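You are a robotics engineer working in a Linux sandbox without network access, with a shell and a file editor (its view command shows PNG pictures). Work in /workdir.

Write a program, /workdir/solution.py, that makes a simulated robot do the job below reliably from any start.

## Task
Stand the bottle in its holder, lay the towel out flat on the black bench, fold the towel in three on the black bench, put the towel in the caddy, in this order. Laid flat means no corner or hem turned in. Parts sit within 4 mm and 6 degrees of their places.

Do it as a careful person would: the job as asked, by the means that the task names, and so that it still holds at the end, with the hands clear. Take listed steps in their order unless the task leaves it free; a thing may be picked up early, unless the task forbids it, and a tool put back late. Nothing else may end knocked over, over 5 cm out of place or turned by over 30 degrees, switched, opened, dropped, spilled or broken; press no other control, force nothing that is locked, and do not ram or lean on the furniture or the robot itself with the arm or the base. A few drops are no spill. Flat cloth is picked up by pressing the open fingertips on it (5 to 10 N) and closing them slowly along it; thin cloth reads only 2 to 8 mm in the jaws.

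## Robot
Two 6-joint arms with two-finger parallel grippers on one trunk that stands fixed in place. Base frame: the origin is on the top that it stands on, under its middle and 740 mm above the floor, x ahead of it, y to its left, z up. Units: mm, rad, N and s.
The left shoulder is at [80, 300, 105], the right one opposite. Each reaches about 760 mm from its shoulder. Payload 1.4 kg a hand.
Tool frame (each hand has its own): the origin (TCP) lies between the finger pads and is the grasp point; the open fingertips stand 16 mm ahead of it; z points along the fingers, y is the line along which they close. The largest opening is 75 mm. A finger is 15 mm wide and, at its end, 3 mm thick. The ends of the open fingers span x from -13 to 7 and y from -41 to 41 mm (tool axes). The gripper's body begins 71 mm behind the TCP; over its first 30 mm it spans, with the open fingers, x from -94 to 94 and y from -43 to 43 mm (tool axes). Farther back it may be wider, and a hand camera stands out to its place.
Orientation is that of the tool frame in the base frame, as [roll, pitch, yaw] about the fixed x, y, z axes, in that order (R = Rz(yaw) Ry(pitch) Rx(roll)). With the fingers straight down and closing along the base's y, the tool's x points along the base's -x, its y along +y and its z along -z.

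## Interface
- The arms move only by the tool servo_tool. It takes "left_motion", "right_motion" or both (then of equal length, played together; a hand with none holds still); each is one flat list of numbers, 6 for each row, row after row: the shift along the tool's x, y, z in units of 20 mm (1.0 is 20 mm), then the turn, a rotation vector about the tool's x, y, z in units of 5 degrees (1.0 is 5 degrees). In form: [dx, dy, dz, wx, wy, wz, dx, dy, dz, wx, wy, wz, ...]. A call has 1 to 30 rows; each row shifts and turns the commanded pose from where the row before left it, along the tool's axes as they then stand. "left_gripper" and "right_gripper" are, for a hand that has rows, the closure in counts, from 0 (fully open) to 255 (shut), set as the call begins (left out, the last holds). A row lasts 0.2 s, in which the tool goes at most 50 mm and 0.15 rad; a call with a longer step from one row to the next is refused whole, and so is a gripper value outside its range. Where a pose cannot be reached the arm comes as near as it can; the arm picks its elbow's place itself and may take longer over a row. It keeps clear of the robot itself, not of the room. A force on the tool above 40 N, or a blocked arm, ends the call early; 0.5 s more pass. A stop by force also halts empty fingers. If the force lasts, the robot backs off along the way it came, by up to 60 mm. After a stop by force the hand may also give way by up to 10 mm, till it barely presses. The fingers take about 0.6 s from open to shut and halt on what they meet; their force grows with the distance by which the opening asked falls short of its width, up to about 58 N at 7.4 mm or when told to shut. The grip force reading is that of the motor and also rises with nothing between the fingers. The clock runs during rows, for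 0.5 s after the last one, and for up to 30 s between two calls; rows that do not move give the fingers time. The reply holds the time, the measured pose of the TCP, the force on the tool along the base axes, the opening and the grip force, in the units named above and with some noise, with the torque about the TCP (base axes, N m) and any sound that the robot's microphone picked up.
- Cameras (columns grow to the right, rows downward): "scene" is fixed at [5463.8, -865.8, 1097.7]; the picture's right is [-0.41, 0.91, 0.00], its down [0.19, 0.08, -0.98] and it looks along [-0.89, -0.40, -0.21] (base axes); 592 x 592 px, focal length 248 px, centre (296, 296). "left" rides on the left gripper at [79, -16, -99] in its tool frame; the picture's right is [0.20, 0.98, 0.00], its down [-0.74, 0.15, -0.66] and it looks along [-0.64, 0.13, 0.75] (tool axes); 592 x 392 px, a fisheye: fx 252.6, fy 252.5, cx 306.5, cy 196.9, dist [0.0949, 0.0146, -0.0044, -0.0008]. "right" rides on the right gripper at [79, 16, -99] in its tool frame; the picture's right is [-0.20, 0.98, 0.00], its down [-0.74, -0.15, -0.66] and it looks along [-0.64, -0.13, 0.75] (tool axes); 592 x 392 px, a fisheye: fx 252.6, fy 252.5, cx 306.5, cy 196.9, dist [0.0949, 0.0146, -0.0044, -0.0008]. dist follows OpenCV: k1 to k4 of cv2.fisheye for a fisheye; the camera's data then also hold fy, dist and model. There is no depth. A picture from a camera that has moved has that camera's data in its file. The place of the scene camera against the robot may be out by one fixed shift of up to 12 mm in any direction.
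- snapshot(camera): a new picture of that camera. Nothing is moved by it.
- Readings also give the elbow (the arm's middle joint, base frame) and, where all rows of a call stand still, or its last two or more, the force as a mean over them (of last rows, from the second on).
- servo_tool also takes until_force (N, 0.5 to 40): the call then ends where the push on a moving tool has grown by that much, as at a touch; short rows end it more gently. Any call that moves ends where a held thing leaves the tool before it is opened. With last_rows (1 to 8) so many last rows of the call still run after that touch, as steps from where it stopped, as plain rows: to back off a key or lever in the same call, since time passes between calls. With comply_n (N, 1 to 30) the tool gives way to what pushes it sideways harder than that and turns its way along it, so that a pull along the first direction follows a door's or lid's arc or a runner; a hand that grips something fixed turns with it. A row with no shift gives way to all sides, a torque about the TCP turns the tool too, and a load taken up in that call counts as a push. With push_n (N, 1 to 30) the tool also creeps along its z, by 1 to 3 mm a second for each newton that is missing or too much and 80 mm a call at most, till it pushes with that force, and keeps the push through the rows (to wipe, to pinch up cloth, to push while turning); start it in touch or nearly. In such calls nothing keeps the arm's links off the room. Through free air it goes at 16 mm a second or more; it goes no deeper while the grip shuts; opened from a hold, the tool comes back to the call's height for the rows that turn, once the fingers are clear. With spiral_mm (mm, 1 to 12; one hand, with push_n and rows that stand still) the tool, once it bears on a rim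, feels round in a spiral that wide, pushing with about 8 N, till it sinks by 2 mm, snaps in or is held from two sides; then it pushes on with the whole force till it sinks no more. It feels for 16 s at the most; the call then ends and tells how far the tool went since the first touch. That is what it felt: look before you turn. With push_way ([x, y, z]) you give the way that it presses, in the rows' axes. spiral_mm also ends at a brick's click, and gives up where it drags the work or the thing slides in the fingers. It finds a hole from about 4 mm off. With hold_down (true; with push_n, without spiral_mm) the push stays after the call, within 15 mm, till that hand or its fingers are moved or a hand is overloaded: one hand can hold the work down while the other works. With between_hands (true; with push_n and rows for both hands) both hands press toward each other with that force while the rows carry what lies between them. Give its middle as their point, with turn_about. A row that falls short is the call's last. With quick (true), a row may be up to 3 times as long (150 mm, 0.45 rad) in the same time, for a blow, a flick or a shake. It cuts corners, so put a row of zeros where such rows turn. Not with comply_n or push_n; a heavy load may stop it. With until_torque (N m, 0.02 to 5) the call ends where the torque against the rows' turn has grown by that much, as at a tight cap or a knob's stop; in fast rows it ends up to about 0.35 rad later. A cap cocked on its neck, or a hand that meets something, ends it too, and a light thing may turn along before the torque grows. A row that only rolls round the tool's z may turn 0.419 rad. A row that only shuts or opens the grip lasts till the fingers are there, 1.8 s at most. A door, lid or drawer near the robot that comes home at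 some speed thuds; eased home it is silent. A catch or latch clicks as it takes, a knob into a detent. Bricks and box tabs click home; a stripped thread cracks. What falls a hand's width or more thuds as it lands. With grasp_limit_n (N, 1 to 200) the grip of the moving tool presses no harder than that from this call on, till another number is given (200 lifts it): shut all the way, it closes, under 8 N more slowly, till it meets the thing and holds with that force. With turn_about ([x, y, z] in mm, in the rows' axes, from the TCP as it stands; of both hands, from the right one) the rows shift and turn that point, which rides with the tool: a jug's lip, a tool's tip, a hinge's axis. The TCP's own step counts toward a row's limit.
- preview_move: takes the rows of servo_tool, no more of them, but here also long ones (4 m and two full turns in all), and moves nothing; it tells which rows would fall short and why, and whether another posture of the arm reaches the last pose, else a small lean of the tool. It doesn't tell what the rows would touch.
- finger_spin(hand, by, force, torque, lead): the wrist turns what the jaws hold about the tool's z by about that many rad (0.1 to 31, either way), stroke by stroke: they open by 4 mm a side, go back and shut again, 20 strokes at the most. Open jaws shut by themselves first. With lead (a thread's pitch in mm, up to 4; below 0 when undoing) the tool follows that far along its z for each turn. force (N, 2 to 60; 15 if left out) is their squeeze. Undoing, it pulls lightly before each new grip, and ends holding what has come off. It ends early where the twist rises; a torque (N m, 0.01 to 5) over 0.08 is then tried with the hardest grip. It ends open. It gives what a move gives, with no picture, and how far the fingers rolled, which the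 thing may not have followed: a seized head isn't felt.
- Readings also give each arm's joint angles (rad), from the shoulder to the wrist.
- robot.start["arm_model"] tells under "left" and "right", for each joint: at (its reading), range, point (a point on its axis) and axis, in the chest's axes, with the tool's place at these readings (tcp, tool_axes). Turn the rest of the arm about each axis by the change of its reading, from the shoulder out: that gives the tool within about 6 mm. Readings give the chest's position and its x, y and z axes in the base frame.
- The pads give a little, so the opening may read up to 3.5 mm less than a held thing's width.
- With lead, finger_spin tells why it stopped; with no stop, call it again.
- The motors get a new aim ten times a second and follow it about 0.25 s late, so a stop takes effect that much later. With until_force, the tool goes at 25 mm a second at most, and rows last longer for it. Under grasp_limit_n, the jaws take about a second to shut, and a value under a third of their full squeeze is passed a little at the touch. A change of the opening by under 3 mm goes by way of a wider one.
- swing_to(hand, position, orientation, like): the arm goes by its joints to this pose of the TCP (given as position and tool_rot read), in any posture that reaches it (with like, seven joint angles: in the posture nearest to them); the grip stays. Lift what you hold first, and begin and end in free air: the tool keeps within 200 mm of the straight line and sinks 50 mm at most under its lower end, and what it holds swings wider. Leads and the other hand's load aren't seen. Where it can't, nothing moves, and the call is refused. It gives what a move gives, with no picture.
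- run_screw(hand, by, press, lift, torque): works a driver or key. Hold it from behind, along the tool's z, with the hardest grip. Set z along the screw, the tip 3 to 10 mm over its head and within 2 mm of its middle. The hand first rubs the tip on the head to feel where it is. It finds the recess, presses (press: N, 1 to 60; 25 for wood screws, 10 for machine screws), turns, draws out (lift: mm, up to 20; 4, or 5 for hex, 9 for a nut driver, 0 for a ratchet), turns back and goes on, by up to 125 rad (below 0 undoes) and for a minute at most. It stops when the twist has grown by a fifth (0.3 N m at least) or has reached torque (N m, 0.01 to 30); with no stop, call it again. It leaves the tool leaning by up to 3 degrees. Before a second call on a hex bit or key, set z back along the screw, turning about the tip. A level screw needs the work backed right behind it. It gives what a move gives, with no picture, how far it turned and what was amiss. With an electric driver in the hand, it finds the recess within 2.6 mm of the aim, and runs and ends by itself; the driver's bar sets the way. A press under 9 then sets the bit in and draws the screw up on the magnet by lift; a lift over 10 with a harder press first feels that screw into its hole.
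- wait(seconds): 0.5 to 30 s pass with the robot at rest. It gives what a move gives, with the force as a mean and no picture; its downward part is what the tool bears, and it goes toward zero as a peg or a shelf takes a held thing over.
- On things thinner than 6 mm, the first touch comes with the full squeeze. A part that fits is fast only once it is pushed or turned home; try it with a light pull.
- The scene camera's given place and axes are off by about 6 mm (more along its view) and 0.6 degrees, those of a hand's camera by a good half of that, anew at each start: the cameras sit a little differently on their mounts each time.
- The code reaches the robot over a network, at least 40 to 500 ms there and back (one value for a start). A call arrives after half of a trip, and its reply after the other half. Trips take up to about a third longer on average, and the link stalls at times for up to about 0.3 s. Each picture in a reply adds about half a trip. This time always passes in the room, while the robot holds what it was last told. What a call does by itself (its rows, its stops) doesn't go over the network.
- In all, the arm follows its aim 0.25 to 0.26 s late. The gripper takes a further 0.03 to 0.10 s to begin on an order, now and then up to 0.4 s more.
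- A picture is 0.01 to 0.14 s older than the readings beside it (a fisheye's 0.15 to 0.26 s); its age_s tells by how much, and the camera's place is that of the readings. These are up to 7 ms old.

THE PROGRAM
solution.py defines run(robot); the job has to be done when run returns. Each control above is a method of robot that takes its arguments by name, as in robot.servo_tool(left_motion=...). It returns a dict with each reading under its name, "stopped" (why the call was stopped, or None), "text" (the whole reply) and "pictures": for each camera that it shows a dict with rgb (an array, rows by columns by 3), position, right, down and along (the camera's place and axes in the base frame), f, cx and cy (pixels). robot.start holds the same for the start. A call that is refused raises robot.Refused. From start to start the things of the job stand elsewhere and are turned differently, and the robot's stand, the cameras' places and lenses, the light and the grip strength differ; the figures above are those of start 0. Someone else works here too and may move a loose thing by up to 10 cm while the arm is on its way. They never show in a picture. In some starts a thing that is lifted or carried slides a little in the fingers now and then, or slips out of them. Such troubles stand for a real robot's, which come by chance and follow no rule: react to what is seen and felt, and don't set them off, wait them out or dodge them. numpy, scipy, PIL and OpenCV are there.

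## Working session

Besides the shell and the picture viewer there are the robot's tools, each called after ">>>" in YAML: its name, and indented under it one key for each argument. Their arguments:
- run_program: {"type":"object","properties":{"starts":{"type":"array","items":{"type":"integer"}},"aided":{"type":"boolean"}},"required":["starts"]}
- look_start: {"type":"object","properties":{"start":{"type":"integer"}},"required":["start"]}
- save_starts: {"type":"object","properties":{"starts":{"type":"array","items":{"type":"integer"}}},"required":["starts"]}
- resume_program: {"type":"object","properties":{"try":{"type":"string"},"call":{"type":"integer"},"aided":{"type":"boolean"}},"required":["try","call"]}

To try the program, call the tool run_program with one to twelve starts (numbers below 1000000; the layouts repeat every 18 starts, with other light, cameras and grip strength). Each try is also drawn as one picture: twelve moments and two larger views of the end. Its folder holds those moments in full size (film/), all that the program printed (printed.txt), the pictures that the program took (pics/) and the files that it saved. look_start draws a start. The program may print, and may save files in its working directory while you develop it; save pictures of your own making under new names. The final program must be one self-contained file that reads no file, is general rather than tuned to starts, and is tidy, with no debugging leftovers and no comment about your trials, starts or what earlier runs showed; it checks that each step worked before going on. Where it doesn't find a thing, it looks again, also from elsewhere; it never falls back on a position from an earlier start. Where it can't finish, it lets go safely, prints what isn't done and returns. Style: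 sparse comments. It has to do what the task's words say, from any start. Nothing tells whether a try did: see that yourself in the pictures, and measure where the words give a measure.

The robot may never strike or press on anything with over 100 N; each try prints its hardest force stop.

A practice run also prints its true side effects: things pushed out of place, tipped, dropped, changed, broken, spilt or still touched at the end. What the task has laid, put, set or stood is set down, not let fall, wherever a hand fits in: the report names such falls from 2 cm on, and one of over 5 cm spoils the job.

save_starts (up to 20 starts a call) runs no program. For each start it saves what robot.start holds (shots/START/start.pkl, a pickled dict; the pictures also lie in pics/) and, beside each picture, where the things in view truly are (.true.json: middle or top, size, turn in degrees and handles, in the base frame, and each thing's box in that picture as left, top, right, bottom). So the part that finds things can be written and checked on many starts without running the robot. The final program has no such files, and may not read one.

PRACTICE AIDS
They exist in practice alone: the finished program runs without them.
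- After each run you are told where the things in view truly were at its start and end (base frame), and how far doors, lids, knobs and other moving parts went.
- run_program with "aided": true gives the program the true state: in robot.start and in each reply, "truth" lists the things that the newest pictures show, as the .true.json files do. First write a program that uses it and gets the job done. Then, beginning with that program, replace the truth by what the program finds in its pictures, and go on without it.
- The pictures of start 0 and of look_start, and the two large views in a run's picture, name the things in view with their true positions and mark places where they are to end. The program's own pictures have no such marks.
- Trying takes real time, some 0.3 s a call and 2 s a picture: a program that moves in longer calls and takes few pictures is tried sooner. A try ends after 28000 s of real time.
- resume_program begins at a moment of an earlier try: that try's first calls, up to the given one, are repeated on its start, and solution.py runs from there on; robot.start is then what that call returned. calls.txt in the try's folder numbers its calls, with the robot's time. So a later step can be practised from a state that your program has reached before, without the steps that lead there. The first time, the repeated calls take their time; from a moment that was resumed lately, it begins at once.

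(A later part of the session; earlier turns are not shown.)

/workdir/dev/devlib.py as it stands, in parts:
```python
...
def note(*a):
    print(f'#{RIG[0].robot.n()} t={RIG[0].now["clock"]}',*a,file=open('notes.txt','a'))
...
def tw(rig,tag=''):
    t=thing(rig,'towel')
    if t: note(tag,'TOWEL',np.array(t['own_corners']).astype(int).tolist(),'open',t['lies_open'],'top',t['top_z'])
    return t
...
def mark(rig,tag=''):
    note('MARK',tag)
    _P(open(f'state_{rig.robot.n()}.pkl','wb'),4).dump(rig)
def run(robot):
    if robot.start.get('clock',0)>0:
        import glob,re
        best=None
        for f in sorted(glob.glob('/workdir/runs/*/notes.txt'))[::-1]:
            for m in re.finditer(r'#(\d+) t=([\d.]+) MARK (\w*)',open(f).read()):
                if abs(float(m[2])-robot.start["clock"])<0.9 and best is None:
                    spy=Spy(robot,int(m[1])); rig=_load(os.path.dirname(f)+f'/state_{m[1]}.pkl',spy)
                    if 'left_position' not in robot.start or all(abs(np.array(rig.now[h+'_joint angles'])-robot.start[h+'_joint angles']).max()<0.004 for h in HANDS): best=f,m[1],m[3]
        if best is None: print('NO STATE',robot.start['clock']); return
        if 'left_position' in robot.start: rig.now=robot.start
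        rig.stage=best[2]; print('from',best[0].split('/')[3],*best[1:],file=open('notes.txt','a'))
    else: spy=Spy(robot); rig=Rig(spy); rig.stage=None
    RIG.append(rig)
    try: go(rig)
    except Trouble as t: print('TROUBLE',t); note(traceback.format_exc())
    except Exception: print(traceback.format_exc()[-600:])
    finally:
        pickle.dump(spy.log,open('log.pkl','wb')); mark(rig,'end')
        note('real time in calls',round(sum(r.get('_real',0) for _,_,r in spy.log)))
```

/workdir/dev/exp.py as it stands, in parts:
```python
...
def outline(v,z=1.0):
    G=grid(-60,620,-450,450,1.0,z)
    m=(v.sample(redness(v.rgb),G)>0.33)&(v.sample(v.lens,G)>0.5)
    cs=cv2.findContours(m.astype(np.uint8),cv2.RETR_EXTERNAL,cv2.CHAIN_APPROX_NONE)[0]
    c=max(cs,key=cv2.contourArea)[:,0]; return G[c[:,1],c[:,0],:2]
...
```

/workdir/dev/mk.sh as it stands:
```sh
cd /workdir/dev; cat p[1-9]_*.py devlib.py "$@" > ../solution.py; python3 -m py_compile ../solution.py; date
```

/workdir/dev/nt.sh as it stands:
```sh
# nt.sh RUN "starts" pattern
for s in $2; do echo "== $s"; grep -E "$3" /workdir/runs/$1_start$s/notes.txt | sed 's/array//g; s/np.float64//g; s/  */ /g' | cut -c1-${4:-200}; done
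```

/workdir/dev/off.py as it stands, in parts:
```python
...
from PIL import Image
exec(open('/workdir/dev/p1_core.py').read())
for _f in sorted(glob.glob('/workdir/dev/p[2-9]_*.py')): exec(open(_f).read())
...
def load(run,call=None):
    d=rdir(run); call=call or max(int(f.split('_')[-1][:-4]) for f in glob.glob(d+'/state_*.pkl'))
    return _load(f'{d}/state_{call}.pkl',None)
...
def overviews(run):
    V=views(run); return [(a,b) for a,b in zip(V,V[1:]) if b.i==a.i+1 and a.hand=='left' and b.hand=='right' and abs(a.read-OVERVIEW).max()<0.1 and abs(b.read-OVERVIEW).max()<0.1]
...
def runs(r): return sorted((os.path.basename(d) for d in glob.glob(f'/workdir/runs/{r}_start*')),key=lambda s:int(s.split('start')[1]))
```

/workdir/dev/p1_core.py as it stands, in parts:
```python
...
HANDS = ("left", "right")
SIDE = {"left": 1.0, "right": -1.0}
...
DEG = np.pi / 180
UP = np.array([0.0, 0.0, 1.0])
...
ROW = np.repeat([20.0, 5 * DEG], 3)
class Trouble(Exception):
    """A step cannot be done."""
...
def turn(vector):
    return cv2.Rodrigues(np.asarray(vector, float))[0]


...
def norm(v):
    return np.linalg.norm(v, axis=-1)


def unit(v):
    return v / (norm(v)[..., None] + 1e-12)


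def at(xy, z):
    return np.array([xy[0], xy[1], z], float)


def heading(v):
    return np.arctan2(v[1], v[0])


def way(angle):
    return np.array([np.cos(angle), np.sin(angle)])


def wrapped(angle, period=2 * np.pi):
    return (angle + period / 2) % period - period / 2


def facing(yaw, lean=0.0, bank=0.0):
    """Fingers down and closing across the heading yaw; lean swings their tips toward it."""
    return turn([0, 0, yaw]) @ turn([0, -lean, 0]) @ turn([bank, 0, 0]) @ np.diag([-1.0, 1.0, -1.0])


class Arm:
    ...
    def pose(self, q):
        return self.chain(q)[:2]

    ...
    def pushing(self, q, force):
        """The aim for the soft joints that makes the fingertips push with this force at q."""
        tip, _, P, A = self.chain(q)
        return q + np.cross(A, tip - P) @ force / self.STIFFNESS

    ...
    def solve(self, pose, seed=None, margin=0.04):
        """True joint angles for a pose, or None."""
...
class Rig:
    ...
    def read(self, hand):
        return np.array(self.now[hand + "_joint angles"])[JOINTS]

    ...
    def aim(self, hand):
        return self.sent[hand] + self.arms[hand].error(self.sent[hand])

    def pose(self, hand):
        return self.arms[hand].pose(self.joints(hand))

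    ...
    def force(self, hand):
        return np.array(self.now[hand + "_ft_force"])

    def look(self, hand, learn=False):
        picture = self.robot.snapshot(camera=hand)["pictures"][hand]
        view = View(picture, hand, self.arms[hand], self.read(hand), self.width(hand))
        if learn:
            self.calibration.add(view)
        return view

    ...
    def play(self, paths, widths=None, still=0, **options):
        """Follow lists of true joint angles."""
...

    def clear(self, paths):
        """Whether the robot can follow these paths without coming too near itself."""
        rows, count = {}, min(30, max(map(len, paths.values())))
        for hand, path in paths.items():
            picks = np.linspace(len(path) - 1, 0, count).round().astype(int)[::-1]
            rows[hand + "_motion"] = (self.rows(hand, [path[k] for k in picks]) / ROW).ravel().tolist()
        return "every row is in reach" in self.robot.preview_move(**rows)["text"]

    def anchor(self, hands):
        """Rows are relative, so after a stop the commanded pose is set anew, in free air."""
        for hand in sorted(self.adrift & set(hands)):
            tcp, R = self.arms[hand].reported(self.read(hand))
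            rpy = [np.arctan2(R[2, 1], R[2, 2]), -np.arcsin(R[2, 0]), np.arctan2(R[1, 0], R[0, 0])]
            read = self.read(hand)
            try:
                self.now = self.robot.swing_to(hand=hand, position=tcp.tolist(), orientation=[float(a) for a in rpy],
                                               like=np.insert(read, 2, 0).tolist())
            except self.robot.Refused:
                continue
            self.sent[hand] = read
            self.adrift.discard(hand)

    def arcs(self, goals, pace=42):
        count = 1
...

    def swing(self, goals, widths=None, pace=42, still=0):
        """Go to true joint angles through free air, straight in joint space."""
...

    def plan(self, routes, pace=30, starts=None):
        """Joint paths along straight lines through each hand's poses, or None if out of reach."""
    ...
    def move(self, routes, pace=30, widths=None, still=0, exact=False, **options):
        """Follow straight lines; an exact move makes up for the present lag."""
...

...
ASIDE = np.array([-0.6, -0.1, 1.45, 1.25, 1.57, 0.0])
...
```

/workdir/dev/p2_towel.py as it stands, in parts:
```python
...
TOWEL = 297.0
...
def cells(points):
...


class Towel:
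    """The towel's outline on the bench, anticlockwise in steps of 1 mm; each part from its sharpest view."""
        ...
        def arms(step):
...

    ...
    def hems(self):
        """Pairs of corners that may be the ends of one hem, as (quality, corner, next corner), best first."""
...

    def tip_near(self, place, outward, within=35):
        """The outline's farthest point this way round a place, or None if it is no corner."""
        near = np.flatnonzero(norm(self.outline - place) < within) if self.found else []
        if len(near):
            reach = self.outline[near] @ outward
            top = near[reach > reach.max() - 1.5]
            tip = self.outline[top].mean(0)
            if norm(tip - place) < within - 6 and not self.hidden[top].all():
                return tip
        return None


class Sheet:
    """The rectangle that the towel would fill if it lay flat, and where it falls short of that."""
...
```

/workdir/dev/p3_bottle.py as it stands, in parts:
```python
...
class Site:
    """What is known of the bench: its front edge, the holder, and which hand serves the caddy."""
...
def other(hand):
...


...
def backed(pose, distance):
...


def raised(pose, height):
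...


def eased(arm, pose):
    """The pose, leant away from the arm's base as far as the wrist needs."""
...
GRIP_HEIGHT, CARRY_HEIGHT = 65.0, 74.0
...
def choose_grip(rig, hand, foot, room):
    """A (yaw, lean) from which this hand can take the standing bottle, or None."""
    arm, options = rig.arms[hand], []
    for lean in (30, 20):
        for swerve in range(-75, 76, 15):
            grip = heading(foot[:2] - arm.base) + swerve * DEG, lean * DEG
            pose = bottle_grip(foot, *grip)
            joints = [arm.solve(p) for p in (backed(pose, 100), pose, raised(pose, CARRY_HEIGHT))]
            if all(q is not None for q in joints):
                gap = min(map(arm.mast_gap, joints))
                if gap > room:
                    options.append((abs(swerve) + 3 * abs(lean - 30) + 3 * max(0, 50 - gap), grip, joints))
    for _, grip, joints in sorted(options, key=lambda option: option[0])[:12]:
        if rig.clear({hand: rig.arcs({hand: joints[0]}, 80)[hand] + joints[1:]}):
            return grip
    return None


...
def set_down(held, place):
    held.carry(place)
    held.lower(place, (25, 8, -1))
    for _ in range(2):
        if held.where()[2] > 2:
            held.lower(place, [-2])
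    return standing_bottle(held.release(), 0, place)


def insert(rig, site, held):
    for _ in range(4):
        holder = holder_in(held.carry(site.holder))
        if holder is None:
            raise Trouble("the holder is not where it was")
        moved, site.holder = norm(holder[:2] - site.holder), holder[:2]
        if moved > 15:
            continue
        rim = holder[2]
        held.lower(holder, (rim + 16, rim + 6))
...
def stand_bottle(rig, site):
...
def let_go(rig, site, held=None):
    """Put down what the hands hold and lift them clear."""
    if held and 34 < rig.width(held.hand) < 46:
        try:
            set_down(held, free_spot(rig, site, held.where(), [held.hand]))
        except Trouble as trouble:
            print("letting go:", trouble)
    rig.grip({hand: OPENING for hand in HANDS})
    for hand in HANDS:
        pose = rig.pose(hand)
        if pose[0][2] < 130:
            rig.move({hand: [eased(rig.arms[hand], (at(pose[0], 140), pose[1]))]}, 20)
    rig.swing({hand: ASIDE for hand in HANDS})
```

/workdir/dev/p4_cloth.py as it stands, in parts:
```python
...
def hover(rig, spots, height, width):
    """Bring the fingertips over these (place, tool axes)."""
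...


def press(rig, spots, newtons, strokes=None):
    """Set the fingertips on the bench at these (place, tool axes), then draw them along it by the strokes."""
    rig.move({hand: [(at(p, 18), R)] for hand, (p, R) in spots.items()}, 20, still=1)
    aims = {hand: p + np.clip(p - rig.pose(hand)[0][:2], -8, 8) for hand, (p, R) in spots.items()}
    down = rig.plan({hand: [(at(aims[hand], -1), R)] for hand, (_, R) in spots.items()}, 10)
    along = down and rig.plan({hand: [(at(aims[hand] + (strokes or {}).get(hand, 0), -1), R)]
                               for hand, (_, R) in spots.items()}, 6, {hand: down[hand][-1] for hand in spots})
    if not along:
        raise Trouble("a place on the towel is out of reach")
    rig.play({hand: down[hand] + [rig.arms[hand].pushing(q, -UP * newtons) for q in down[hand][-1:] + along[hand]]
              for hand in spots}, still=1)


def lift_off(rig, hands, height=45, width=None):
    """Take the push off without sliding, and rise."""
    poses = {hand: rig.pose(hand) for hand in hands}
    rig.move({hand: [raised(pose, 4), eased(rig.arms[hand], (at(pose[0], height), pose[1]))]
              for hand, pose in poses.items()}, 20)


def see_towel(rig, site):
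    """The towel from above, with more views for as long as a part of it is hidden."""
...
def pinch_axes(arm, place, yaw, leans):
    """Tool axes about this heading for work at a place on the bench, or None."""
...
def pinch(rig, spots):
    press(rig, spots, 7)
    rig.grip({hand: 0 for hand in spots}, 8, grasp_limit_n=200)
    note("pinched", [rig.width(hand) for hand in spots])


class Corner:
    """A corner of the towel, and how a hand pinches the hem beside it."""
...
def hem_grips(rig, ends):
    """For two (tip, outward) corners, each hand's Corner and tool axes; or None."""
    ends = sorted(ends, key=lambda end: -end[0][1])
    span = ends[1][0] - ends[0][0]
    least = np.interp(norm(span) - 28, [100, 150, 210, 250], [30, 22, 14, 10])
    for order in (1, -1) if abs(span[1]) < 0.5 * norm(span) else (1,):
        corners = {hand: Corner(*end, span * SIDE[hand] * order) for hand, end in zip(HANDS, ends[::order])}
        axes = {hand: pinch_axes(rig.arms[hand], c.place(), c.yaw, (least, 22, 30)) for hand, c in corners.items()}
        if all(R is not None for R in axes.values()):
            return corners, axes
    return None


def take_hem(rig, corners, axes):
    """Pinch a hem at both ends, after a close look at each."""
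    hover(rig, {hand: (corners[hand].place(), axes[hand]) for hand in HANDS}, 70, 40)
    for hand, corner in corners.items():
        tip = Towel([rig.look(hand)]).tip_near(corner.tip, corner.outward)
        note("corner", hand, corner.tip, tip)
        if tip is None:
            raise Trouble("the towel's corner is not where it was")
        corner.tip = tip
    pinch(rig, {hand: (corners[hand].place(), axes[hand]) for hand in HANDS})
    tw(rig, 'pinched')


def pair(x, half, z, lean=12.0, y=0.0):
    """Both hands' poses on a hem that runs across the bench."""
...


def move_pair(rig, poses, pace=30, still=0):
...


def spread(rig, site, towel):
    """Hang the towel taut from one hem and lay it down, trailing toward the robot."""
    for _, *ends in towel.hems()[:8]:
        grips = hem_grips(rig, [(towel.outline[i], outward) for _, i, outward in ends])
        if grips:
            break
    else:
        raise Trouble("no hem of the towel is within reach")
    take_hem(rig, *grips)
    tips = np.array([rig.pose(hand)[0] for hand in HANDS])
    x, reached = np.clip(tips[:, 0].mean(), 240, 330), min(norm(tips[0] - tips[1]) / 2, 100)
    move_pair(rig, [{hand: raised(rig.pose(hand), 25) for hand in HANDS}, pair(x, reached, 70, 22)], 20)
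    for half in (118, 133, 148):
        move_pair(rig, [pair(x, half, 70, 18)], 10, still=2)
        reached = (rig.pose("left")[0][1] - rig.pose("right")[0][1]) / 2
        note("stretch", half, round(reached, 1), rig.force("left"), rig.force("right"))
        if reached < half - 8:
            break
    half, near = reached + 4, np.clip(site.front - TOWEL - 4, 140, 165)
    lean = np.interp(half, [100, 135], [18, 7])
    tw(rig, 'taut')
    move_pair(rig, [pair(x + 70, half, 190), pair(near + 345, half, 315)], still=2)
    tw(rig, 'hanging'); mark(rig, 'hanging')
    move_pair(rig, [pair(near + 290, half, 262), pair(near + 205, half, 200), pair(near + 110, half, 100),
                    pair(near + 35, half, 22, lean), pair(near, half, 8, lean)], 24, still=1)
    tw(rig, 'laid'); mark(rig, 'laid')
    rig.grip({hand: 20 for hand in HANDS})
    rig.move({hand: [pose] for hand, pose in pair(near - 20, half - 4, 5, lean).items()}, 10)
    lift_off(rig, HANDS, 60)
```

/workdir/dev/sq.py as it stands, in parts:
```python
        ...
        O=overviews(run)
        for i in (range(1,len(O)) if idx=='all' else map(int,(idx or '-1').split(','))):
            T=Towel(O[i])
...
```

View /workdir/pics/m.png

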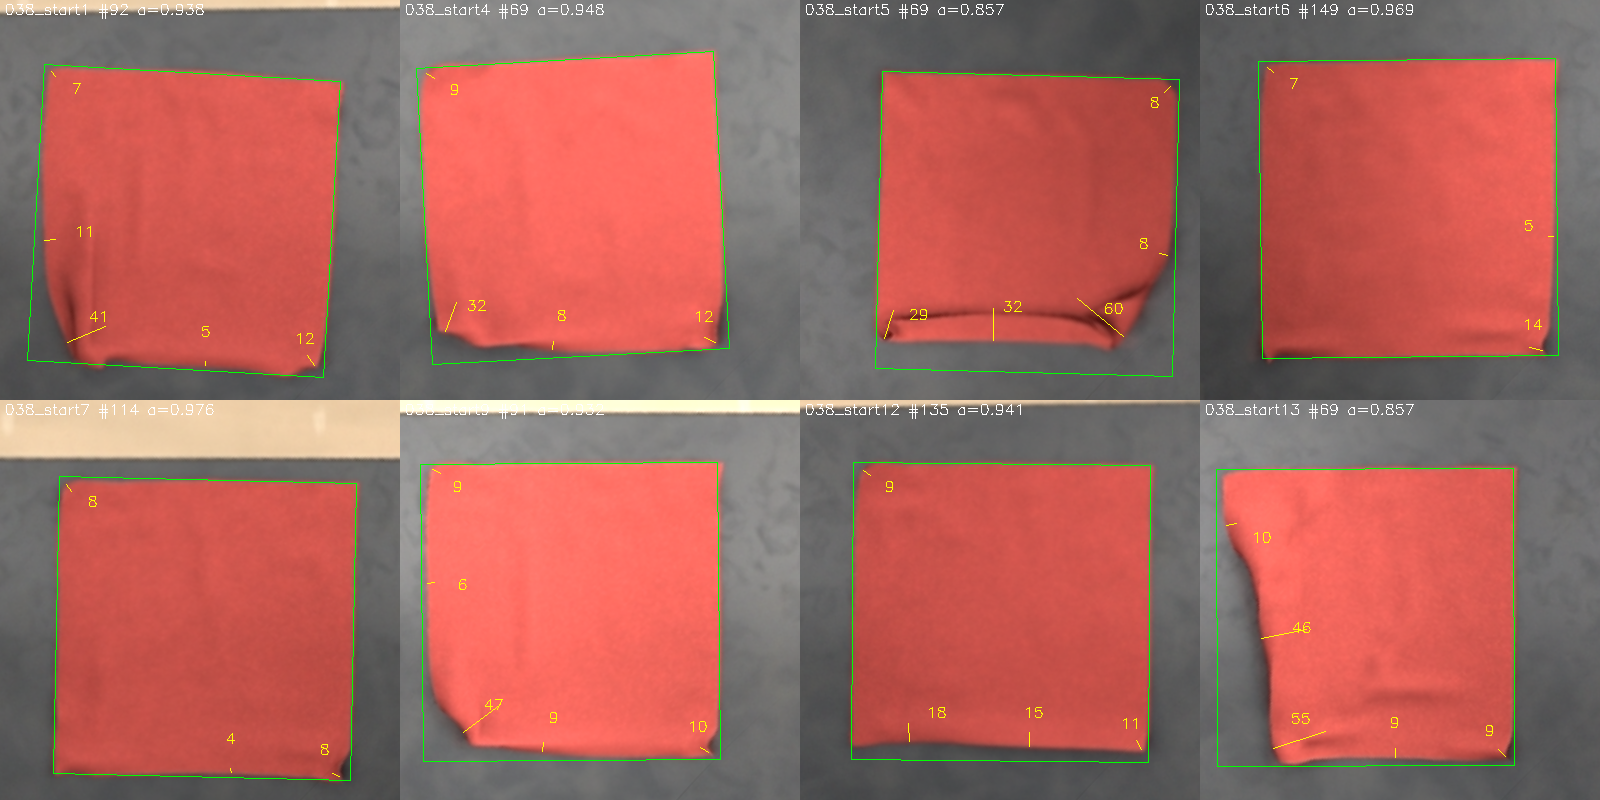

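```bash
cd /workdir/dev; python3 - <<'EOF'
s=open('p1_core.py').read()
old=s[s.index("    def clear(self, paths):"):s.index("    def anchor(self")]
new='''    def clear(self, routes, slack=10):
        """Whether the hands can go through these poses, even if they miss the last ones by the slack."""
        rows = {}
        for hand, route in routes.items():
            point, R = route[-1]
            misses = [(point + at(way(k * 60 * DEG) * slack * [1, SIDE[hand]], 0), R) for k in range(6)]
            joints = [self.arms[hand].solve(pose, margin=0.01) for pose in route + misses]
            if any(q is None for q in joints):
                return False
            path = list(np.linspace(self.aim(hand), joints[0], 9)[1:]) + joints[1:]
            rows[hand + "_motion"] = (self.rows(hand, path) / ROW).ravel().tolist()
        try:
            return "every row is in reach" in self.robot.preview_move(**rows)["text"]
        except self.robot.Refused:
            return False

'''
s=s.replace(old,new); open('p1_core.py','w').write(s)
s=open('p3_bottle.py').read()
s=s.replace("""            joints = [arm.solve(p) for p in (backed(pose, 100), pose, raised(pose, CARRY_HEIGHT))]
""","""            route = [backed(pose, 100), raised(pose, CARRY_HEIGHT), pose]
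            joints = [arm.solve(p) for p in route]
""").replace("3 * max(0, 50 - gap), grip, joints))","3 * max(0, 50 - gap), grip, route))")
s=s.replace("""    for _, grip, joints in sorted(options, key=lambda option: option[0])[:12]:
        if rig.clear({hand: rig.arcs({hand: joints[0]}, 80)[hand] + joints[1:]}):
            return grip
""","""    for slack in (16, 6):
        for _, grip, route in sorted(options, key=lambda option: option[0])[:14]:
            if rig.clear({hand: route}, slack):
                return grip
""")
open('p3_bottle.py','w').write(s)
s=open('p4_cloth.py').read()
old=s[s.index("def press("):s.index("def lift_off")]
new='''def press(rig, spots, newtons, strokes=None):
    """Set the fingertips on the bench at these (place, tool axes), then draw them through the shifts in strokes."""
    rig.move({hand: [(at(p, 18), R)] for hand, (p, R) in spots.items()}, 20, still=1)
    aims = {hand: p + np.clip(p - rig.pose(hand)[0][:2], -8, 8) for hand, (p, R) in spots.items()}
    down = rig.plan({hand: [(at(aims[hand], -1), R)] for hand, (_, R) in spots.items()}, 10)
    along = down and rig.plan({hand: [(at(aims[hand] + shift, -1), R) for shift in (strokes[hand] if strokes else [0])]
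                               for hand, (_, R) in spots.items()}, 7, {hand: down[hand][-1] for hand in spots})
    if not along:
        raise Trouble("a place on the towel is out of reach")
    rig.play({hand: down[hand] + [rig.arms[hand].pushing(q, -UP * newtons[hand]) for q in down[hand][-1:] * 2 + along[hand]]
              for hand in spots}, still=1)


'''
s=s.replace(old,new).replace("press(rig, spots, 7)","press(rig, spots, dict.fromkeys(spots, 7))")
old=s[s.index("    for order in (1, -1) if abs"):s.index("def take_hem")]
new='''    for order in (1, -1) if abs(span[1]) < 0.5 * norm(span) else (1,):
        corners = {hand: Corner(*end, span * SIDE[hand] * order) for hand, end in zip(HANDS, ends[::order])}
        for lean in np.linspace(least, 33, 4):
            axes = {hand: pinch_axes(rig.arms[hand], c.place(), c.yaw, (lean, lean - 8, lean + 8)) for hand, c in corners.items()}
            if all(R is not None for R in axes.values()) and rig.clear(
                    {hand: [eased(rig.arms[hand], (at(c.place(), z), axes[hand])) for z in (70, 5)] for hand, c in corners.items()}, 12):
                return corners, axes
    return None


'''
s=s.replace(old,new)
s=s.replace("np.clip(site.front - TOWEL - 4, 140, 165)","np.clip(site.front - TOWEL - 45, 140, 175)")
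s=s.replace("""    move_pair(rig, [pair(x + 70, half, 190), pair(near + 345, half, 315)], still=2)""","""    far = min(near + 345, site.front)
    move_pair(rig, [pair(x + 70, half, 190), pair(far, half, 315)], still=2)""")
s=s.replace("""    move_pair(rig, [pair(near + 290, half, 262), pair(near + 205, half, 200), pair(near + 110, half, 100),""","""    move_pair(rig, [pair(near + (far - near) * t, half, z) for t, z in ((0.85, 262), (0.6, 200), (0.32, 100))] + [""")
s+='''

def touch(rig, strokes, newtons):
    """Draw both hands' shut fingers over the towel, each through its list of places."""
    spots = {}
    for hand, places in strokes.items():
        arm, apart = rig.arms[hand], np.array(strokes[other(hand)]) - places
        radial, room = heading(places[0] - arm.base), norm(np.array(places) - arm.base).min()
        yaw = radial + np.clip(wrapped(heading(apart[0]) - radial), -1, 1)
        lean = np.clip(room - 168, 3, np.interp(norm(apart).min(), [130, 270], [28, 10]))
        R = eased(arm, (at(max(places, key=lambda p: norm(p - arm.base)), 18), facing(yaw, lean * DEG)))[1]
        spots[hand] = places[0] - R[:2, 0] * min(5, lean / 2), R
    hover(rig, spots, 50, 0)
    press(rig, spots, newtons, {hand: [within_reach(rig, hand, p) - places[0] for p in places[1:]] for hand, places in strokes.items()})
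    note("stroked", {hand: (np.array(strokes[hand]).round().astype(int).tolist(), rig.pose(hand)[0], rig.force(hand)) for hand in HANDS})
    lift_off(rig, HANDS)


def within_reach(rig, hand, place):
    for centre, room in ((rig.arms[hand].base, 175), (0, 125)):
        place = centre + unit(place - centre) * max(room, norm(place - centre))
    return place


def smooth(rig, sheet, depth, edge, inward, on_top):
    """Open a turned-in part while the other hand holds the towel: a flap on top is wiped out, one beneath rolled out."""
    if on_top:
        steps = [max(depth - 8, 4), -depth - 6]
    else:
        steps = [np.clip(depth / 2, 4, 8), depth + 30, -depth]
    held = sheet.point(np.clip((edge + inward * 300 - sheet.centre) @ sheet.axes, -100, 100))
    hand = "left" if (edge - held)[1] + 0.3 * (edge + held)[1] > 0 else "right"
    touch(rig, {hand: [edge + inward * step for step in steps], other(hand): [held] * len(steps)}, {hand: 4, other(hand): 7})


def slide(rig, sheet, centre):
    """Slide the towel to lie square at this place."""
    shift = centre - sheet.centre
    grips = {hand: np.array([60 * unit(shift)[0], SIDE[hand] * 115]) for hand in HANDS}
    strokes = {hand: [sheet.point(grip), centre + grip] for hand, grip in grips.items()}
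    for places in strokes.values():
        places[1] += 5 * unit(places[1] - places[0])
    touch(rig, strokes, dict.fromkeys(HANDS, 4))


def misplaced(rig, site, sheet):
    room = min(norm(corner - rig.arms[hand].base) for hand, corner in zip(HANDS, sheet.corners))
    return room < 162 or abs(sheet.yaw) > 7 * DEG or abs(sheet.centre[1]) > 45 or sheet.corners[:, 0].max() > min(site.front - 5, 510)


def lay_flat(rig, site):
    home = np.array([min(site.front - TOWEL / 2 - 14, 315), 0])
    tried = []
    for _ in range(ROUNDS):
        towel = see_towel(rig, site)
        sheet = Sheet(towel)
        gaps = [gap for gap in sheet.gaps() if gap[0] > 6]
        tw(rig, 'look'); mark(rig, 'look')
        try:
            if towel.area < 0.78 or (gaps and gaps[0][0] > 75):
                tried = []
                spread(rig, site, towel)
            elif misplaced(rig, site, sheet):
                note("slide", sheet.centre, sheet.yaw / DEG, home)
                slide(rig, sheet, home)
            elif gaps:
                treated = []
                for depth, edge, inward in gaps:
                    if all(norm(edge - place) > 170 for place in treated):
                        treated.append(edge)
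                        shadow = towel.shadow(edge, inward, depth)
                        on_top = shadow > 0.2
                        for place, before, was_on_top in tried:
                            if norm(edge - sheet.centre - place) < 45:
                                on_top = (not was_on_top) if depth > 0.85 * before else shadow > 0.2
                        tried.append((edge - sheet.centre, depth, on_top))
                        note("smooth", round(depth), edge, inward, round(shadow, 2), on_top)
                        smooth(rig, sheet, depth, edge, inward, on_top)
            else:
                return sheet
        except Trouble as trouble:
            print("towel:", trouble)
            let_go(rig, site)
    raise Trouble("the towel does not lie flat")
'''
open('p4_cloth.py','w').write(s)
s=open('p2_towel.py').read()
s=s.replace('''    def tip_near(''','''    def shadow(self, edge, inward, depth):
        """How dark a line runs where the end of a flap on top would lie."""
        steps = np.arange(3, 1.3 * depth + 16)[:, None, None] * inward + np.arange(-4, 5)[:, None] * inward[::-1] * [1, -1]
        profile = self.shade[cells(edge + steps)].mean(0)
        return np.max(np.minimum(np.maximum.accumulate(profile), np.maximum.accumulate(profile[::-1])[::-1]) - profile)

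    def tip_near(''')
open('p2_towel.py','w').write(s)
EOF
cat > t8.py <<'EOF'
ROUNDS=7
def go(rig):
    if rig.stage is None:
        rig.site=Site(rig); mark(rig,'surveyed')
        stand_bottle(rig,rig.site); mark(rig,'bottle')
    site=rig.site
    lay_flat(rig,site)
EOF
sh mk.sh t8.py; cat > s7.py <<'EOF'
from off import *
for run in runs('038'):
    T=Towel(overviews(run)[-1])
    if T.area<0.7: continue
    S=Sheet(T); done=[]; out=[]
    for d,e,w in S.gaps():
        if d>6 and all(norm(e-q)>70 for q in done): done.append(e); out.append((round(d),round(float(T.shadow(e,w,d)),2)))
    print(run,out)
EOF
python3 s7.py
```

```text
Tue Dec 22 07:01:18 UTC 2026
038_start1 [(41, 0.08), (12, 0.01), (11, 0.0), (7, 0.01)]
038_start4 [(32, 0.06), (12, 0.0), (9, 0.0), (8, 0.0)]
038_start5 [(60, 0.46), (32, 0.16), (29, 0.02), (8, 0.01), (8, 0.0)]
038_start6 [(14, 0.0), (7, 0.0)]
038_start7 [(8, 0.0), (8, 0.01)]
038_start9 [(47, 0.09), (10, 0.0), (9, 0.02), (9, 0.0), (6, 0.0)]
038_start12 [(18, 0.0), (15, 0.0), (11, 0.01), (9, 0.01)]
038_start13 [(55, 0.13), (46, 0.03), (10, 0.0), (9, 0.01), (9, 0.0)]
```

>>> resume_program:
  try: "038_start9"
  call: 91
  aided: true

```text
start 9: the program ran to its end; ended at 181 s after 0 calls; force stops 0; side effects: none; picture: runs/039_start9/film.png
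truly, at the start (base frame, mm): towel middle [326.0, -79.0, 15.0], its own corners [[346.0, -102.0, 1.0], [410.0, -74.0, 1.0], [229.0, -32.0, 1.0], [194.0, -166.0, 1.0]], 36% lying open; black bench top [125.0, 200.0, 0.0], turned 90.0 degrees; caddy top [265.0, 500.0, 4.0], turned 90.0 degrees; caddy middle [265.0, 530.0, 21.0], turned 90.0 degrees
truly, at the end (base frame, mm): towel middle [288.0, 28.0, 2.0], its own corners [[434.0, -120.0, 1.0], [431.0, 168.0, 1.0], [191.0, 115.0, 2.0], [145.0, -113.0, 5.0]], 94% lying open; black bench top [125.0, 200.0, 0.0], turned 90.0 degrees; caddy top [265.0, 499.0, 4.0], turned 90.0 degrees
NO STATE 180.5
```

```bash
cd /workdir/dev; sh nt.sh 039 9 "smooth|slide|stroked|TOWEL|short|stopped" 230; sed -i 's/range(1,len(O))/range(0,len(O))/' sq.py; python3 sq.py 1 4 039:all
```

```text
== 9grep: /workdir/runs/039_start9/notes.txt: No such file or directory
Traceback (most recent call last):
  File "/workdir/dev/sq.py", line 6, in <module>
    O=overviews(run)
  File "/workdir/dev/off.py", line 41, in overviews
    V=views(run); return [(a,b) for a,b in zip(V,V[1:]) if b.i==a.i+1 and a.hand=='left' and b.hand=='right' and abs(a.read-OVERVIEW).max()<0.1 and abs(b.read-OVERVIEW).max()<0.1]
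  File "/workdir/dev/off.py", line 12, in views
    rig=rig or load(run); L=log(run); out=[]; now=L[0][2]
               ~~~~^^^^^
  File "/workdir/dev/off.py", line 8, in load
    d=rdir(run); call=call or max(int(f.split('_')[-1][:-4]) for f in glob.glob(d+'/state_*.pkl'))
                              ~~~^^^^^^^^^^^^^^^^^^^^^^^^^^^^^^^^^^^^^^^^^^^^^^^^^^^^^^^^^^^^^^^^^
ValueError: max() iterable argument is empty
```

View /workdir/pics/m.png

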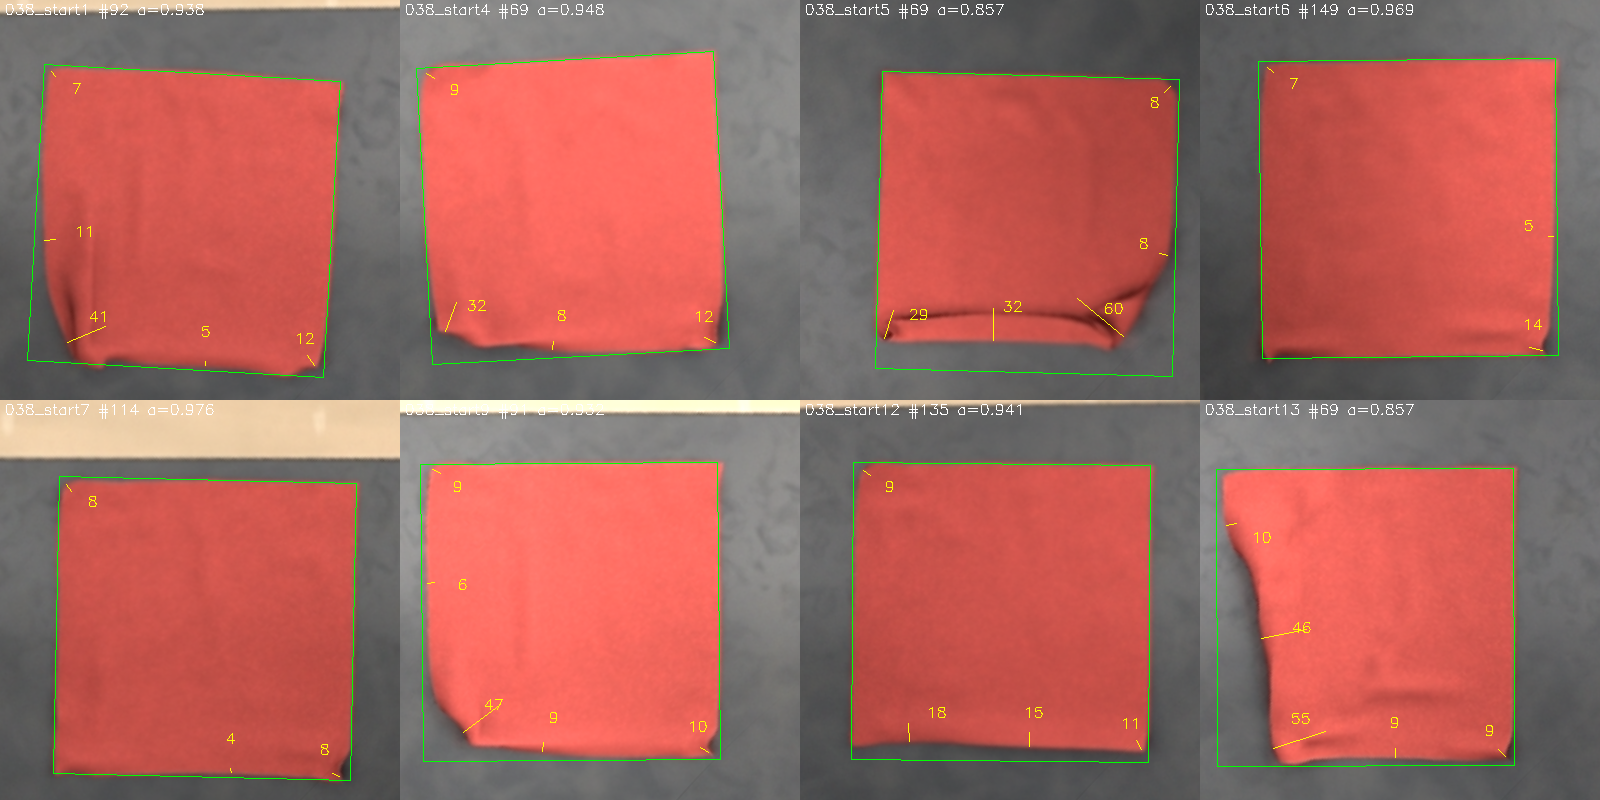

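```bash
cd /workdir/dev; grep MARK ../runs/038_start9/notes.txt | tail -2; tail -2 ../runs/038_start9/calls.txt | cut -c1-200; sed -i 's/robot.start\["clock"\])<0.9/robot.start["clock"])<4/; s/\.max()<0.004 for/.max()<0.01 for/; s/print(.NO STATE.,robot.start\[.clock.\])/print("NO STATE",robot.start["clock"],list(robot.start),robot.start.get("left_joint angles"))/' devlib.py; sh mk.sh t8.py; python3 -c "
from off import *
r=load('038_start9'); print(r.now['left_joint angles'],r.now['clock'])"
```

```text
#84 t=166.4 MARK laid
#91 t=179.6 MARK end
90 179.9 s snapshot
91 180.5 s snapshot
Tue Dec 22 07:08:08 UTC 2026
[-0.335, -0.3, 0.0, 1.368, 1.375, 1.159, 1.922] 179.6
```

>>> resume_program:
  try: "038_start9"
  call: 91
  aided: true

```text
start 9: the program ran to its end; ended at 268 s after 36 calls; force stops 0; side effects: none; picture: runs/040_start9/film.png
truly, at the start (base frame, mm): towel middle [326.0, -79.0, 15.0], its own corners [[346.0, -102.0, 1.0], [410.0, -74.0, 1.0], [229.0, -32.0, 1.0], [194.0, -166.0, 1.0]], 36% lying open; black bench top [125.0, 200.0, 0.0], turned 90.0 degrees; caddy top [265.0, 500.0, 4.0], turned 90.0 degrees; caddy middle [265.0, 530.0, 21.0], turned 90.0 degrees
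truly, at the end (base frame, mm): lens cleaner bottle middle [305.0, 608.0, 57.0], turned -168.0 degrees; towel middle [308.0, 12.0, 2.0], its own corners [[464.0, -126.0, 1.0], [435.0, 155.0, 1.0], [206.0, 133.0, 2.0], [177.0, -137.0, 6.0]], 93% lying open; black bench top [125.0, 200.0, 0.0], turned 90.0 degrees; caddy top [265.0, 499.0, 4.0], turned 90.0 degrees; caddy middle [265.0, 530.0, 21.0], turned 90.0 degrees
towel: a move was stopped (stopped in row 7 (left hand): the arm was blocked (arm near the other arm); the commanded pose is now the measured one)
towel: a move was stopped (out of reach)
TROUBLE a move was stopped (out of reach)
```

```bash
cd /workdir/dev; sh nt.sh 040 9 "smooth|slide|stroked|TOWEL|short|stopped" 270;  python3 sq.py 1 4 040:all
```

```text
== 9
#94 t=183.5 look TOWEL [[434, -120, 1], [431, 168, 1], [191, 115, 2], [145, -113, 5]] open 0.94 top 20.0
#94 t=183.5 slide [277.5 27.7] 0.5436283223577272 [315 0]
#98 t=197.7 stroked {'left': ([[325, 143], [367, 112]], ([356.7, 114.8, 2.4]), ([-3.7, 3.1, 6.4])), 'right': ([[327, -87], [367, -118]], ([ 360.1, -112.3, 1. ]), ([-4.9, 0.4, 4.1]))}
#103 t=207.1 look TOWEL [[467, -145, 1], [463, 143, 1], [226, 128, 2], [178, -138, 5]] open 0.96 top 19.0
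#103 t=207.1 smooth 34 [191.6 134.3] [ 0.9 -0.3] 0.0 False
#107 t=224.1 stroked {'left': ([[199, 132], [251, 112], [160, 146]], ([180.1, 130. , 4.7]), ([ 4.5, -1. , 5.8])), 'right': ([[407, 29], [407, 29], [407, 29]], ([405.3, 29.3, -0.6]), ([-0.4, 0. , 6.6]))}
#108 t=226.0 smooth 12 [ 169.5 -135.8] [0.5 0.9] 0.0 False
#109 t=226.0 [stopped] stopped in row 7 (left hand): the arm was blocked (arm near the other arm); the commanded pose is now the measured one
#109 t=226.0 [short] left hand out of reach, approached as far as the arm can: row 7 (row 7: the arm would meet the other arm; short by 9.0 mm and 0.07 rad)
#109 t=226.0 [short] right hand out of reach, approached as far as the arm can: row 7 (row 7: the arm would meet the other arm; short by 21.0 mm and 0.052 rad)
#118 t=244.9 look TOWEL [[464, -136, 1], [445, 149, 1], [211, 135, 1], [178, -138, 6]] open 0.93 top 17.0
#118 t=244.9 smooth 32 [173.8 133.2] [ 1. -0.2] 0.02 True
#122 t=259.8 stroked {'left': ([[197, 129], [136, 140]], ([165.4, 124.1, 5.3]), ([ 6.2, -2.6, 4.2])), 'right': ([[395, 73], [395, 73]], ([391.7, 78.3, -1.2]), ([3.9, 4.8, 9.8]))}
#123 t=261.8 smooth 18 [ 169.1 -135.4] [0.2 1. ] 0.01 True
#124 t=261.8 [short] left hand out of reach, approached as far as the arm can: row 8 (row 8: the arm would meet the other arm; short by 6.0 mm and 0.105 rad)
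#124 t=261.8 [short] right hand out of reach, approached as far as the arm can: row 8 (row 8: the arm would meet the other arm; short by 9.0 mm and 0.017 rad)
#126 t=266.4 [short] left hand out of reach, approached as far as the arm can: row 2 (row 2: the arm would meet the other arm; short by 19.0 mm and 0.0 rad)
 smooth(rig, sheet, depth, edge, inward, on_top)
 File "solution.py", line 1348, in smooth
 raise Trouble(f"a move was stopped ({stopped})")
<run_path>.Trouble: a move was stopped (out of reach)
 raise Trouble(f"a move was stopped ({stopped})")
<run_path>.Trouble: a move was stopped (out of reach)
```

View /workdir/pics/m.png

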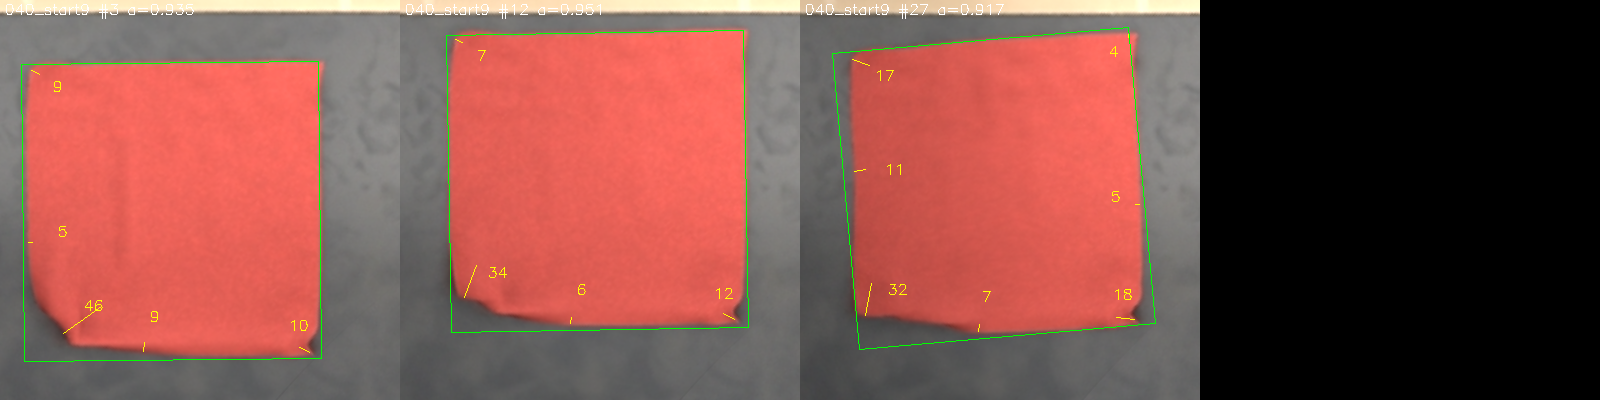

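```bash
cd /workdir/dev; python3 - <<'EOF'
s=open('p4_cloth.py').read()
old=s[s.index("    if on_top:\n        steps"):s.index("def slide(")]
new='''    held = sheet.point(np.clip((edge + inward * 300 - sheet.centre) @ sheet.axes, -100, 100))
    hand = "left" if (edge - held)[1] + 0.3 * (edge + held)[1] > 0 else "right"
    if on_top:
        strokes = {hand: [edge + inward * max(depth - 8, 4), edge - inward * (depth + 6)], other(hand): [held, held]}
    else:
        start, shift = edge + inward * np.clip(depth / 2, 4, 8), inward * (2 * depth + 15)
        strokes = {hand: [start, start + shift], other(hand): [held, held + shift]}
    touch(rig, strokes, {hand: 2, other(hand): 4 if on_top else 2})


'''
s=s.replace(old,new).replace("touch(rig, strokes, dict.fromkeys(HANDS, 4))","touch(rig, strokes, dict.fromkeys(HANDS, 2))")
open('p4_cloth.py','w').write(s)
s=open('p3_bottle.py').read()
old=s[s.index("    for hand in HANDS:\n        pose = rig.pose(hand)\n        if pose[0][2] < 130"):]
new='''    for _ in range(2):
        for hand in sorted(HANDS, key=lambda hand: -SIDE[hand] * rig.pose(hand)[0][1]):
            try:
                withdraw(rig, hand)
            except Trouble as trouble:
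                print("letting go:", trouble)


def withdraw(rig, hand):
    pose = rig.pose(hand)
    if pose[0][2] < 130:
        point = backed(pose, 40)[0]
        rig.move({hand: [eased(rig.arms[hand], (at(point, z), pose[1])) for z in (point[2], 140)]}, 20)
    rig.swing({hand: ASIDE})
'''
s=s.replace(old,new); open('p3_bottle.py','w').write(s)
EOF
cat > t9.py <<'EOF'
def go(rig):
    site=rig.site; towel=Towel(site.views)
    for k in range(4):
        sheet=Sheet(towel); depth,edge,inward=sheet.gaps()[0]
        note("smooth", round(depth), edge, inward)
        smooth(rig,sheet,depth,edge,inward,False)
        towel=see_towel(rig,site); tw(rig,'look'); mark(rig,'look')
EOF
sh mk.sh t9.py
```

```text
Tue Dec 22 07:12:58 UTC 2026
```

>>> resume_program:
  try: "038_start9"
  call: 91
  aided: true

```text
start 9: the program ran to its end; ended at 309 s after 42 calls; force stops 0; side effects: care towel on the floor; picture: runs/041_start9/film.png
truly, at the start (base frame, mm): towel middle [326.0, -79.0, 15.0], its own corners [[346.0, -102.0, 1.0], [410.0, -74.0, 1.0], [229.0, -32.0, 1.0], [194.0, -166.0, 1.0]], 36% lying open; black bench top [125.0, 200.0, 0.0], turned 90.0 degrees; caddy top [265.0, 500.0, 4.0], turned 90.0 degrees; caddy middle [265.0, 530.0, 21.0], turned 90.0 degrees
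truly, at the end (base frame, mm): towel middle [470.0, -131.0, -732.0], its own corners [[423.0, -131.0, -736.0], [479.0, 37.0, -730.0], [372.0, -121.0, -733.0], [446.0, -311.0, -728.0]], 50% lying open; black bench top [125.0, 200.0, 0.0], turned 90.0 degrees; caddy top [265.0, 499.0, 4.0], turned 90.0 degrees; caddy middle [265.0, 530.0, 21.0], turned 90.0 degrees
TROUBLE the towel is not to be seen on the bench
```

```bash
cd /workdir/dev; sh nt.sh 041 9 "smooth|slide|stroked|TOWEL|short|stopped" 270;  python3 sq.py 1 4 041:all
```

```text
== 9
#94 t=180.5 smooth 46 [155.9 135. ] [ 0.6 -0.8]
#98 t=196.8 stroked {'left': ([[161, 128], [222, 42]], ([220. , 46.3, 3.8]), ([-2.8, 3. , 7.2])), 'right': ([[329, -72], [391, -158]], ([ 386.2, -149.7, 0.5]), ([-3.9, 0.4, 2.2]))}
#103 t=206.8 look TOWEL [[492, -194, 1], [477, 95, 1], [241, 38, 2], [203, -191, 5]] open 0.94 top 18.0
#103 t=206.8 smooth 43 [199.8 52.2] [ 0.6 -0.8]
#106 t=221.4 stroked {'left': ([[205, 46], [265, -34]], ([262.8, -32. , 4.3]), ([-3.1, 3.3, 2.1])), 'right': ([[380, -151], [440, -230]], ([ 437.6, -223.8, -0.2]), ([-5.2, -0.4, 1. ]))}
#111 t=231.1 look TOWEL [[484, -265, -58], [490, 21, -43], [293, -36, 1], [259, -266, 5]] open 0.81 top 17.0
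#111 t=231.1 smooth 78 [246. -26.2] [ 0.8 -0.6]
#114 t=247.4 stroked {'left': ([[252, -31], [383, -140]], ([ 385.1, -142.4, 2.1]), ([-5.7, 6.8, 0.2])), 'right': ([[431, -218], [562, -327]], ([ 558.1, -323. , -5.5]), ([-8.1, 1.7, -0.8]))}
```

View /workdir/pics/m.png

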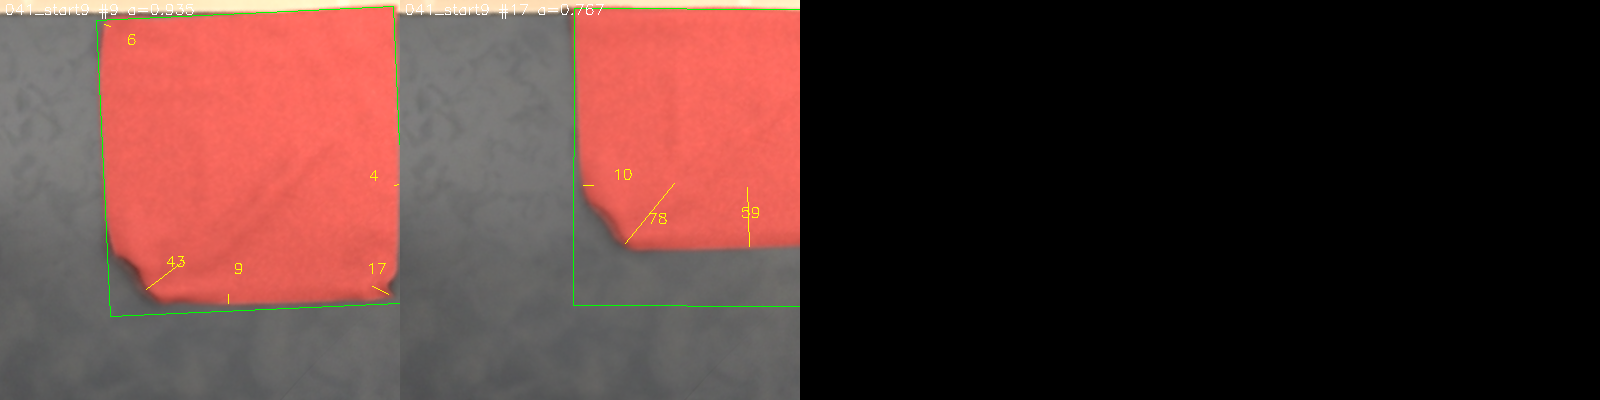

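```bash
cd /workdir/dev; cat > t9.py <<'EOF'
import random
def spread2(rig,site,ends,inset,opening,bank,zend=8):
    Corner.place=lambda self:self.tip+14*self.along+inset*self.inward
    grips=hem_grips(rig,ends)
    if not grips: raise Trouble('no grips')
    corners,axes=grips
    hover(rig, {hand: (corners[hand].place(), axes[hand]) for hand in HANDS}, 70, opening)
    for hand, corner in corners.items():
        tip = Towel([rig.look(hand)]).tip_near(corner.tip, corner.outward)
        if tip is not None: corner.tip = tip
    pinch(rig, {hand: (corners[hand].place(), axes[hand]) for hand in HANDS})
    tips = np.array([rig.pose(hand)[0] for hand in HANDS])
    x, reached = np.clip(tips[:, 0].mean(), 240, 380), min(norm(tips[0] - tips[1]) / 2, 130)
    move_pair(rig, [{hand: raised(rig.pose(hand), 25) for hand in HANDS}, pair(x, reached, 70, 22)], 20)
    for half in (118, 133, 148):
        if half<reached+5: continue
        move_pair(rig, [pair(x, half, 70, 18)], 10, still=2)
        reached = (rig.pose("left")[0][1] - rig.pose("right")[0][1]) / 2
        if reached < half - 8: break
    half, near = reached + 4, (185 if bank else np.clip(site.front - TOWEL - 45, 140, 175))
    lean = np.interp(half, [100, 135], [18, 7]); far = min(near + 345, max(site.front,near+300))
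    move_pair(rig, [pair((x+far)/2, half, 190), pair(far, half, 315)], still=2)
    tw(rig,'hanging')
    B=lambda P,b:{h:(p,turn([0,-b*DEG,0])@R) for h,(p,R) in P.items()}
    move_pair(rig, [pair(near + (far - near) * t, half, z) for t, z in ((0.85, 262), (0.6, 200), (0.32, 100))] + [
                    B(pair(near + 35, half-4, 22, lean),bank), B(pair(near, half-7, zend, lean),bank)], 24, still=1)
    tw(rig, 'laid'); mark(rig, 'laid')
    rig.grip({hand: 30 if not bank else 18 for hand in HANDS})
    for h in HANDS: rig.look(h)
    rig.move({h:[backed(rig.pose(h),25),raised(backed(rig.pose(h),25),35)] for h in HANDS},15)
VAR=[(8,40,0),(1,30,0),(8,40,20),(1,30,20)]
def go(rig):
    if rig.stage is None:
        rig.site=Site(rig); mark(rig,'surveyed')
        stand_bottle(rig,rig.site); mark(rig,'bottle')
    site=rig.site; k=random.SystemRandom().randrange(4)
    towel=see_towel(rig,site)
    _,*ends=towel.hems()[0]
    note('VARIANT',0); spread2(rig,site,[(towel.outline[i],o) for _,i,o in ends],8,40,0)
    for j in range(2):
        towel=see_towel(rig,site); tw(rig,'look'); mark(rig,'look'); S=Sheet(towel)
        ends=[(towel.outline[np.argmax(towel.outline@unit(c-S.centre))],unit(c-S.centre)) for c in S.corners[2:]]
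        k=(k+1)%4; note('VARIANT',k); spread2(rig,site,ends,*VAR[k])
    towel=see_towel(rig,site); tw(rig,'look'); mark(rig,'look')
EOF
sh mk.sh t9.py
```

```text
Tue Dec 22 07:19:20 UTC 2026
```

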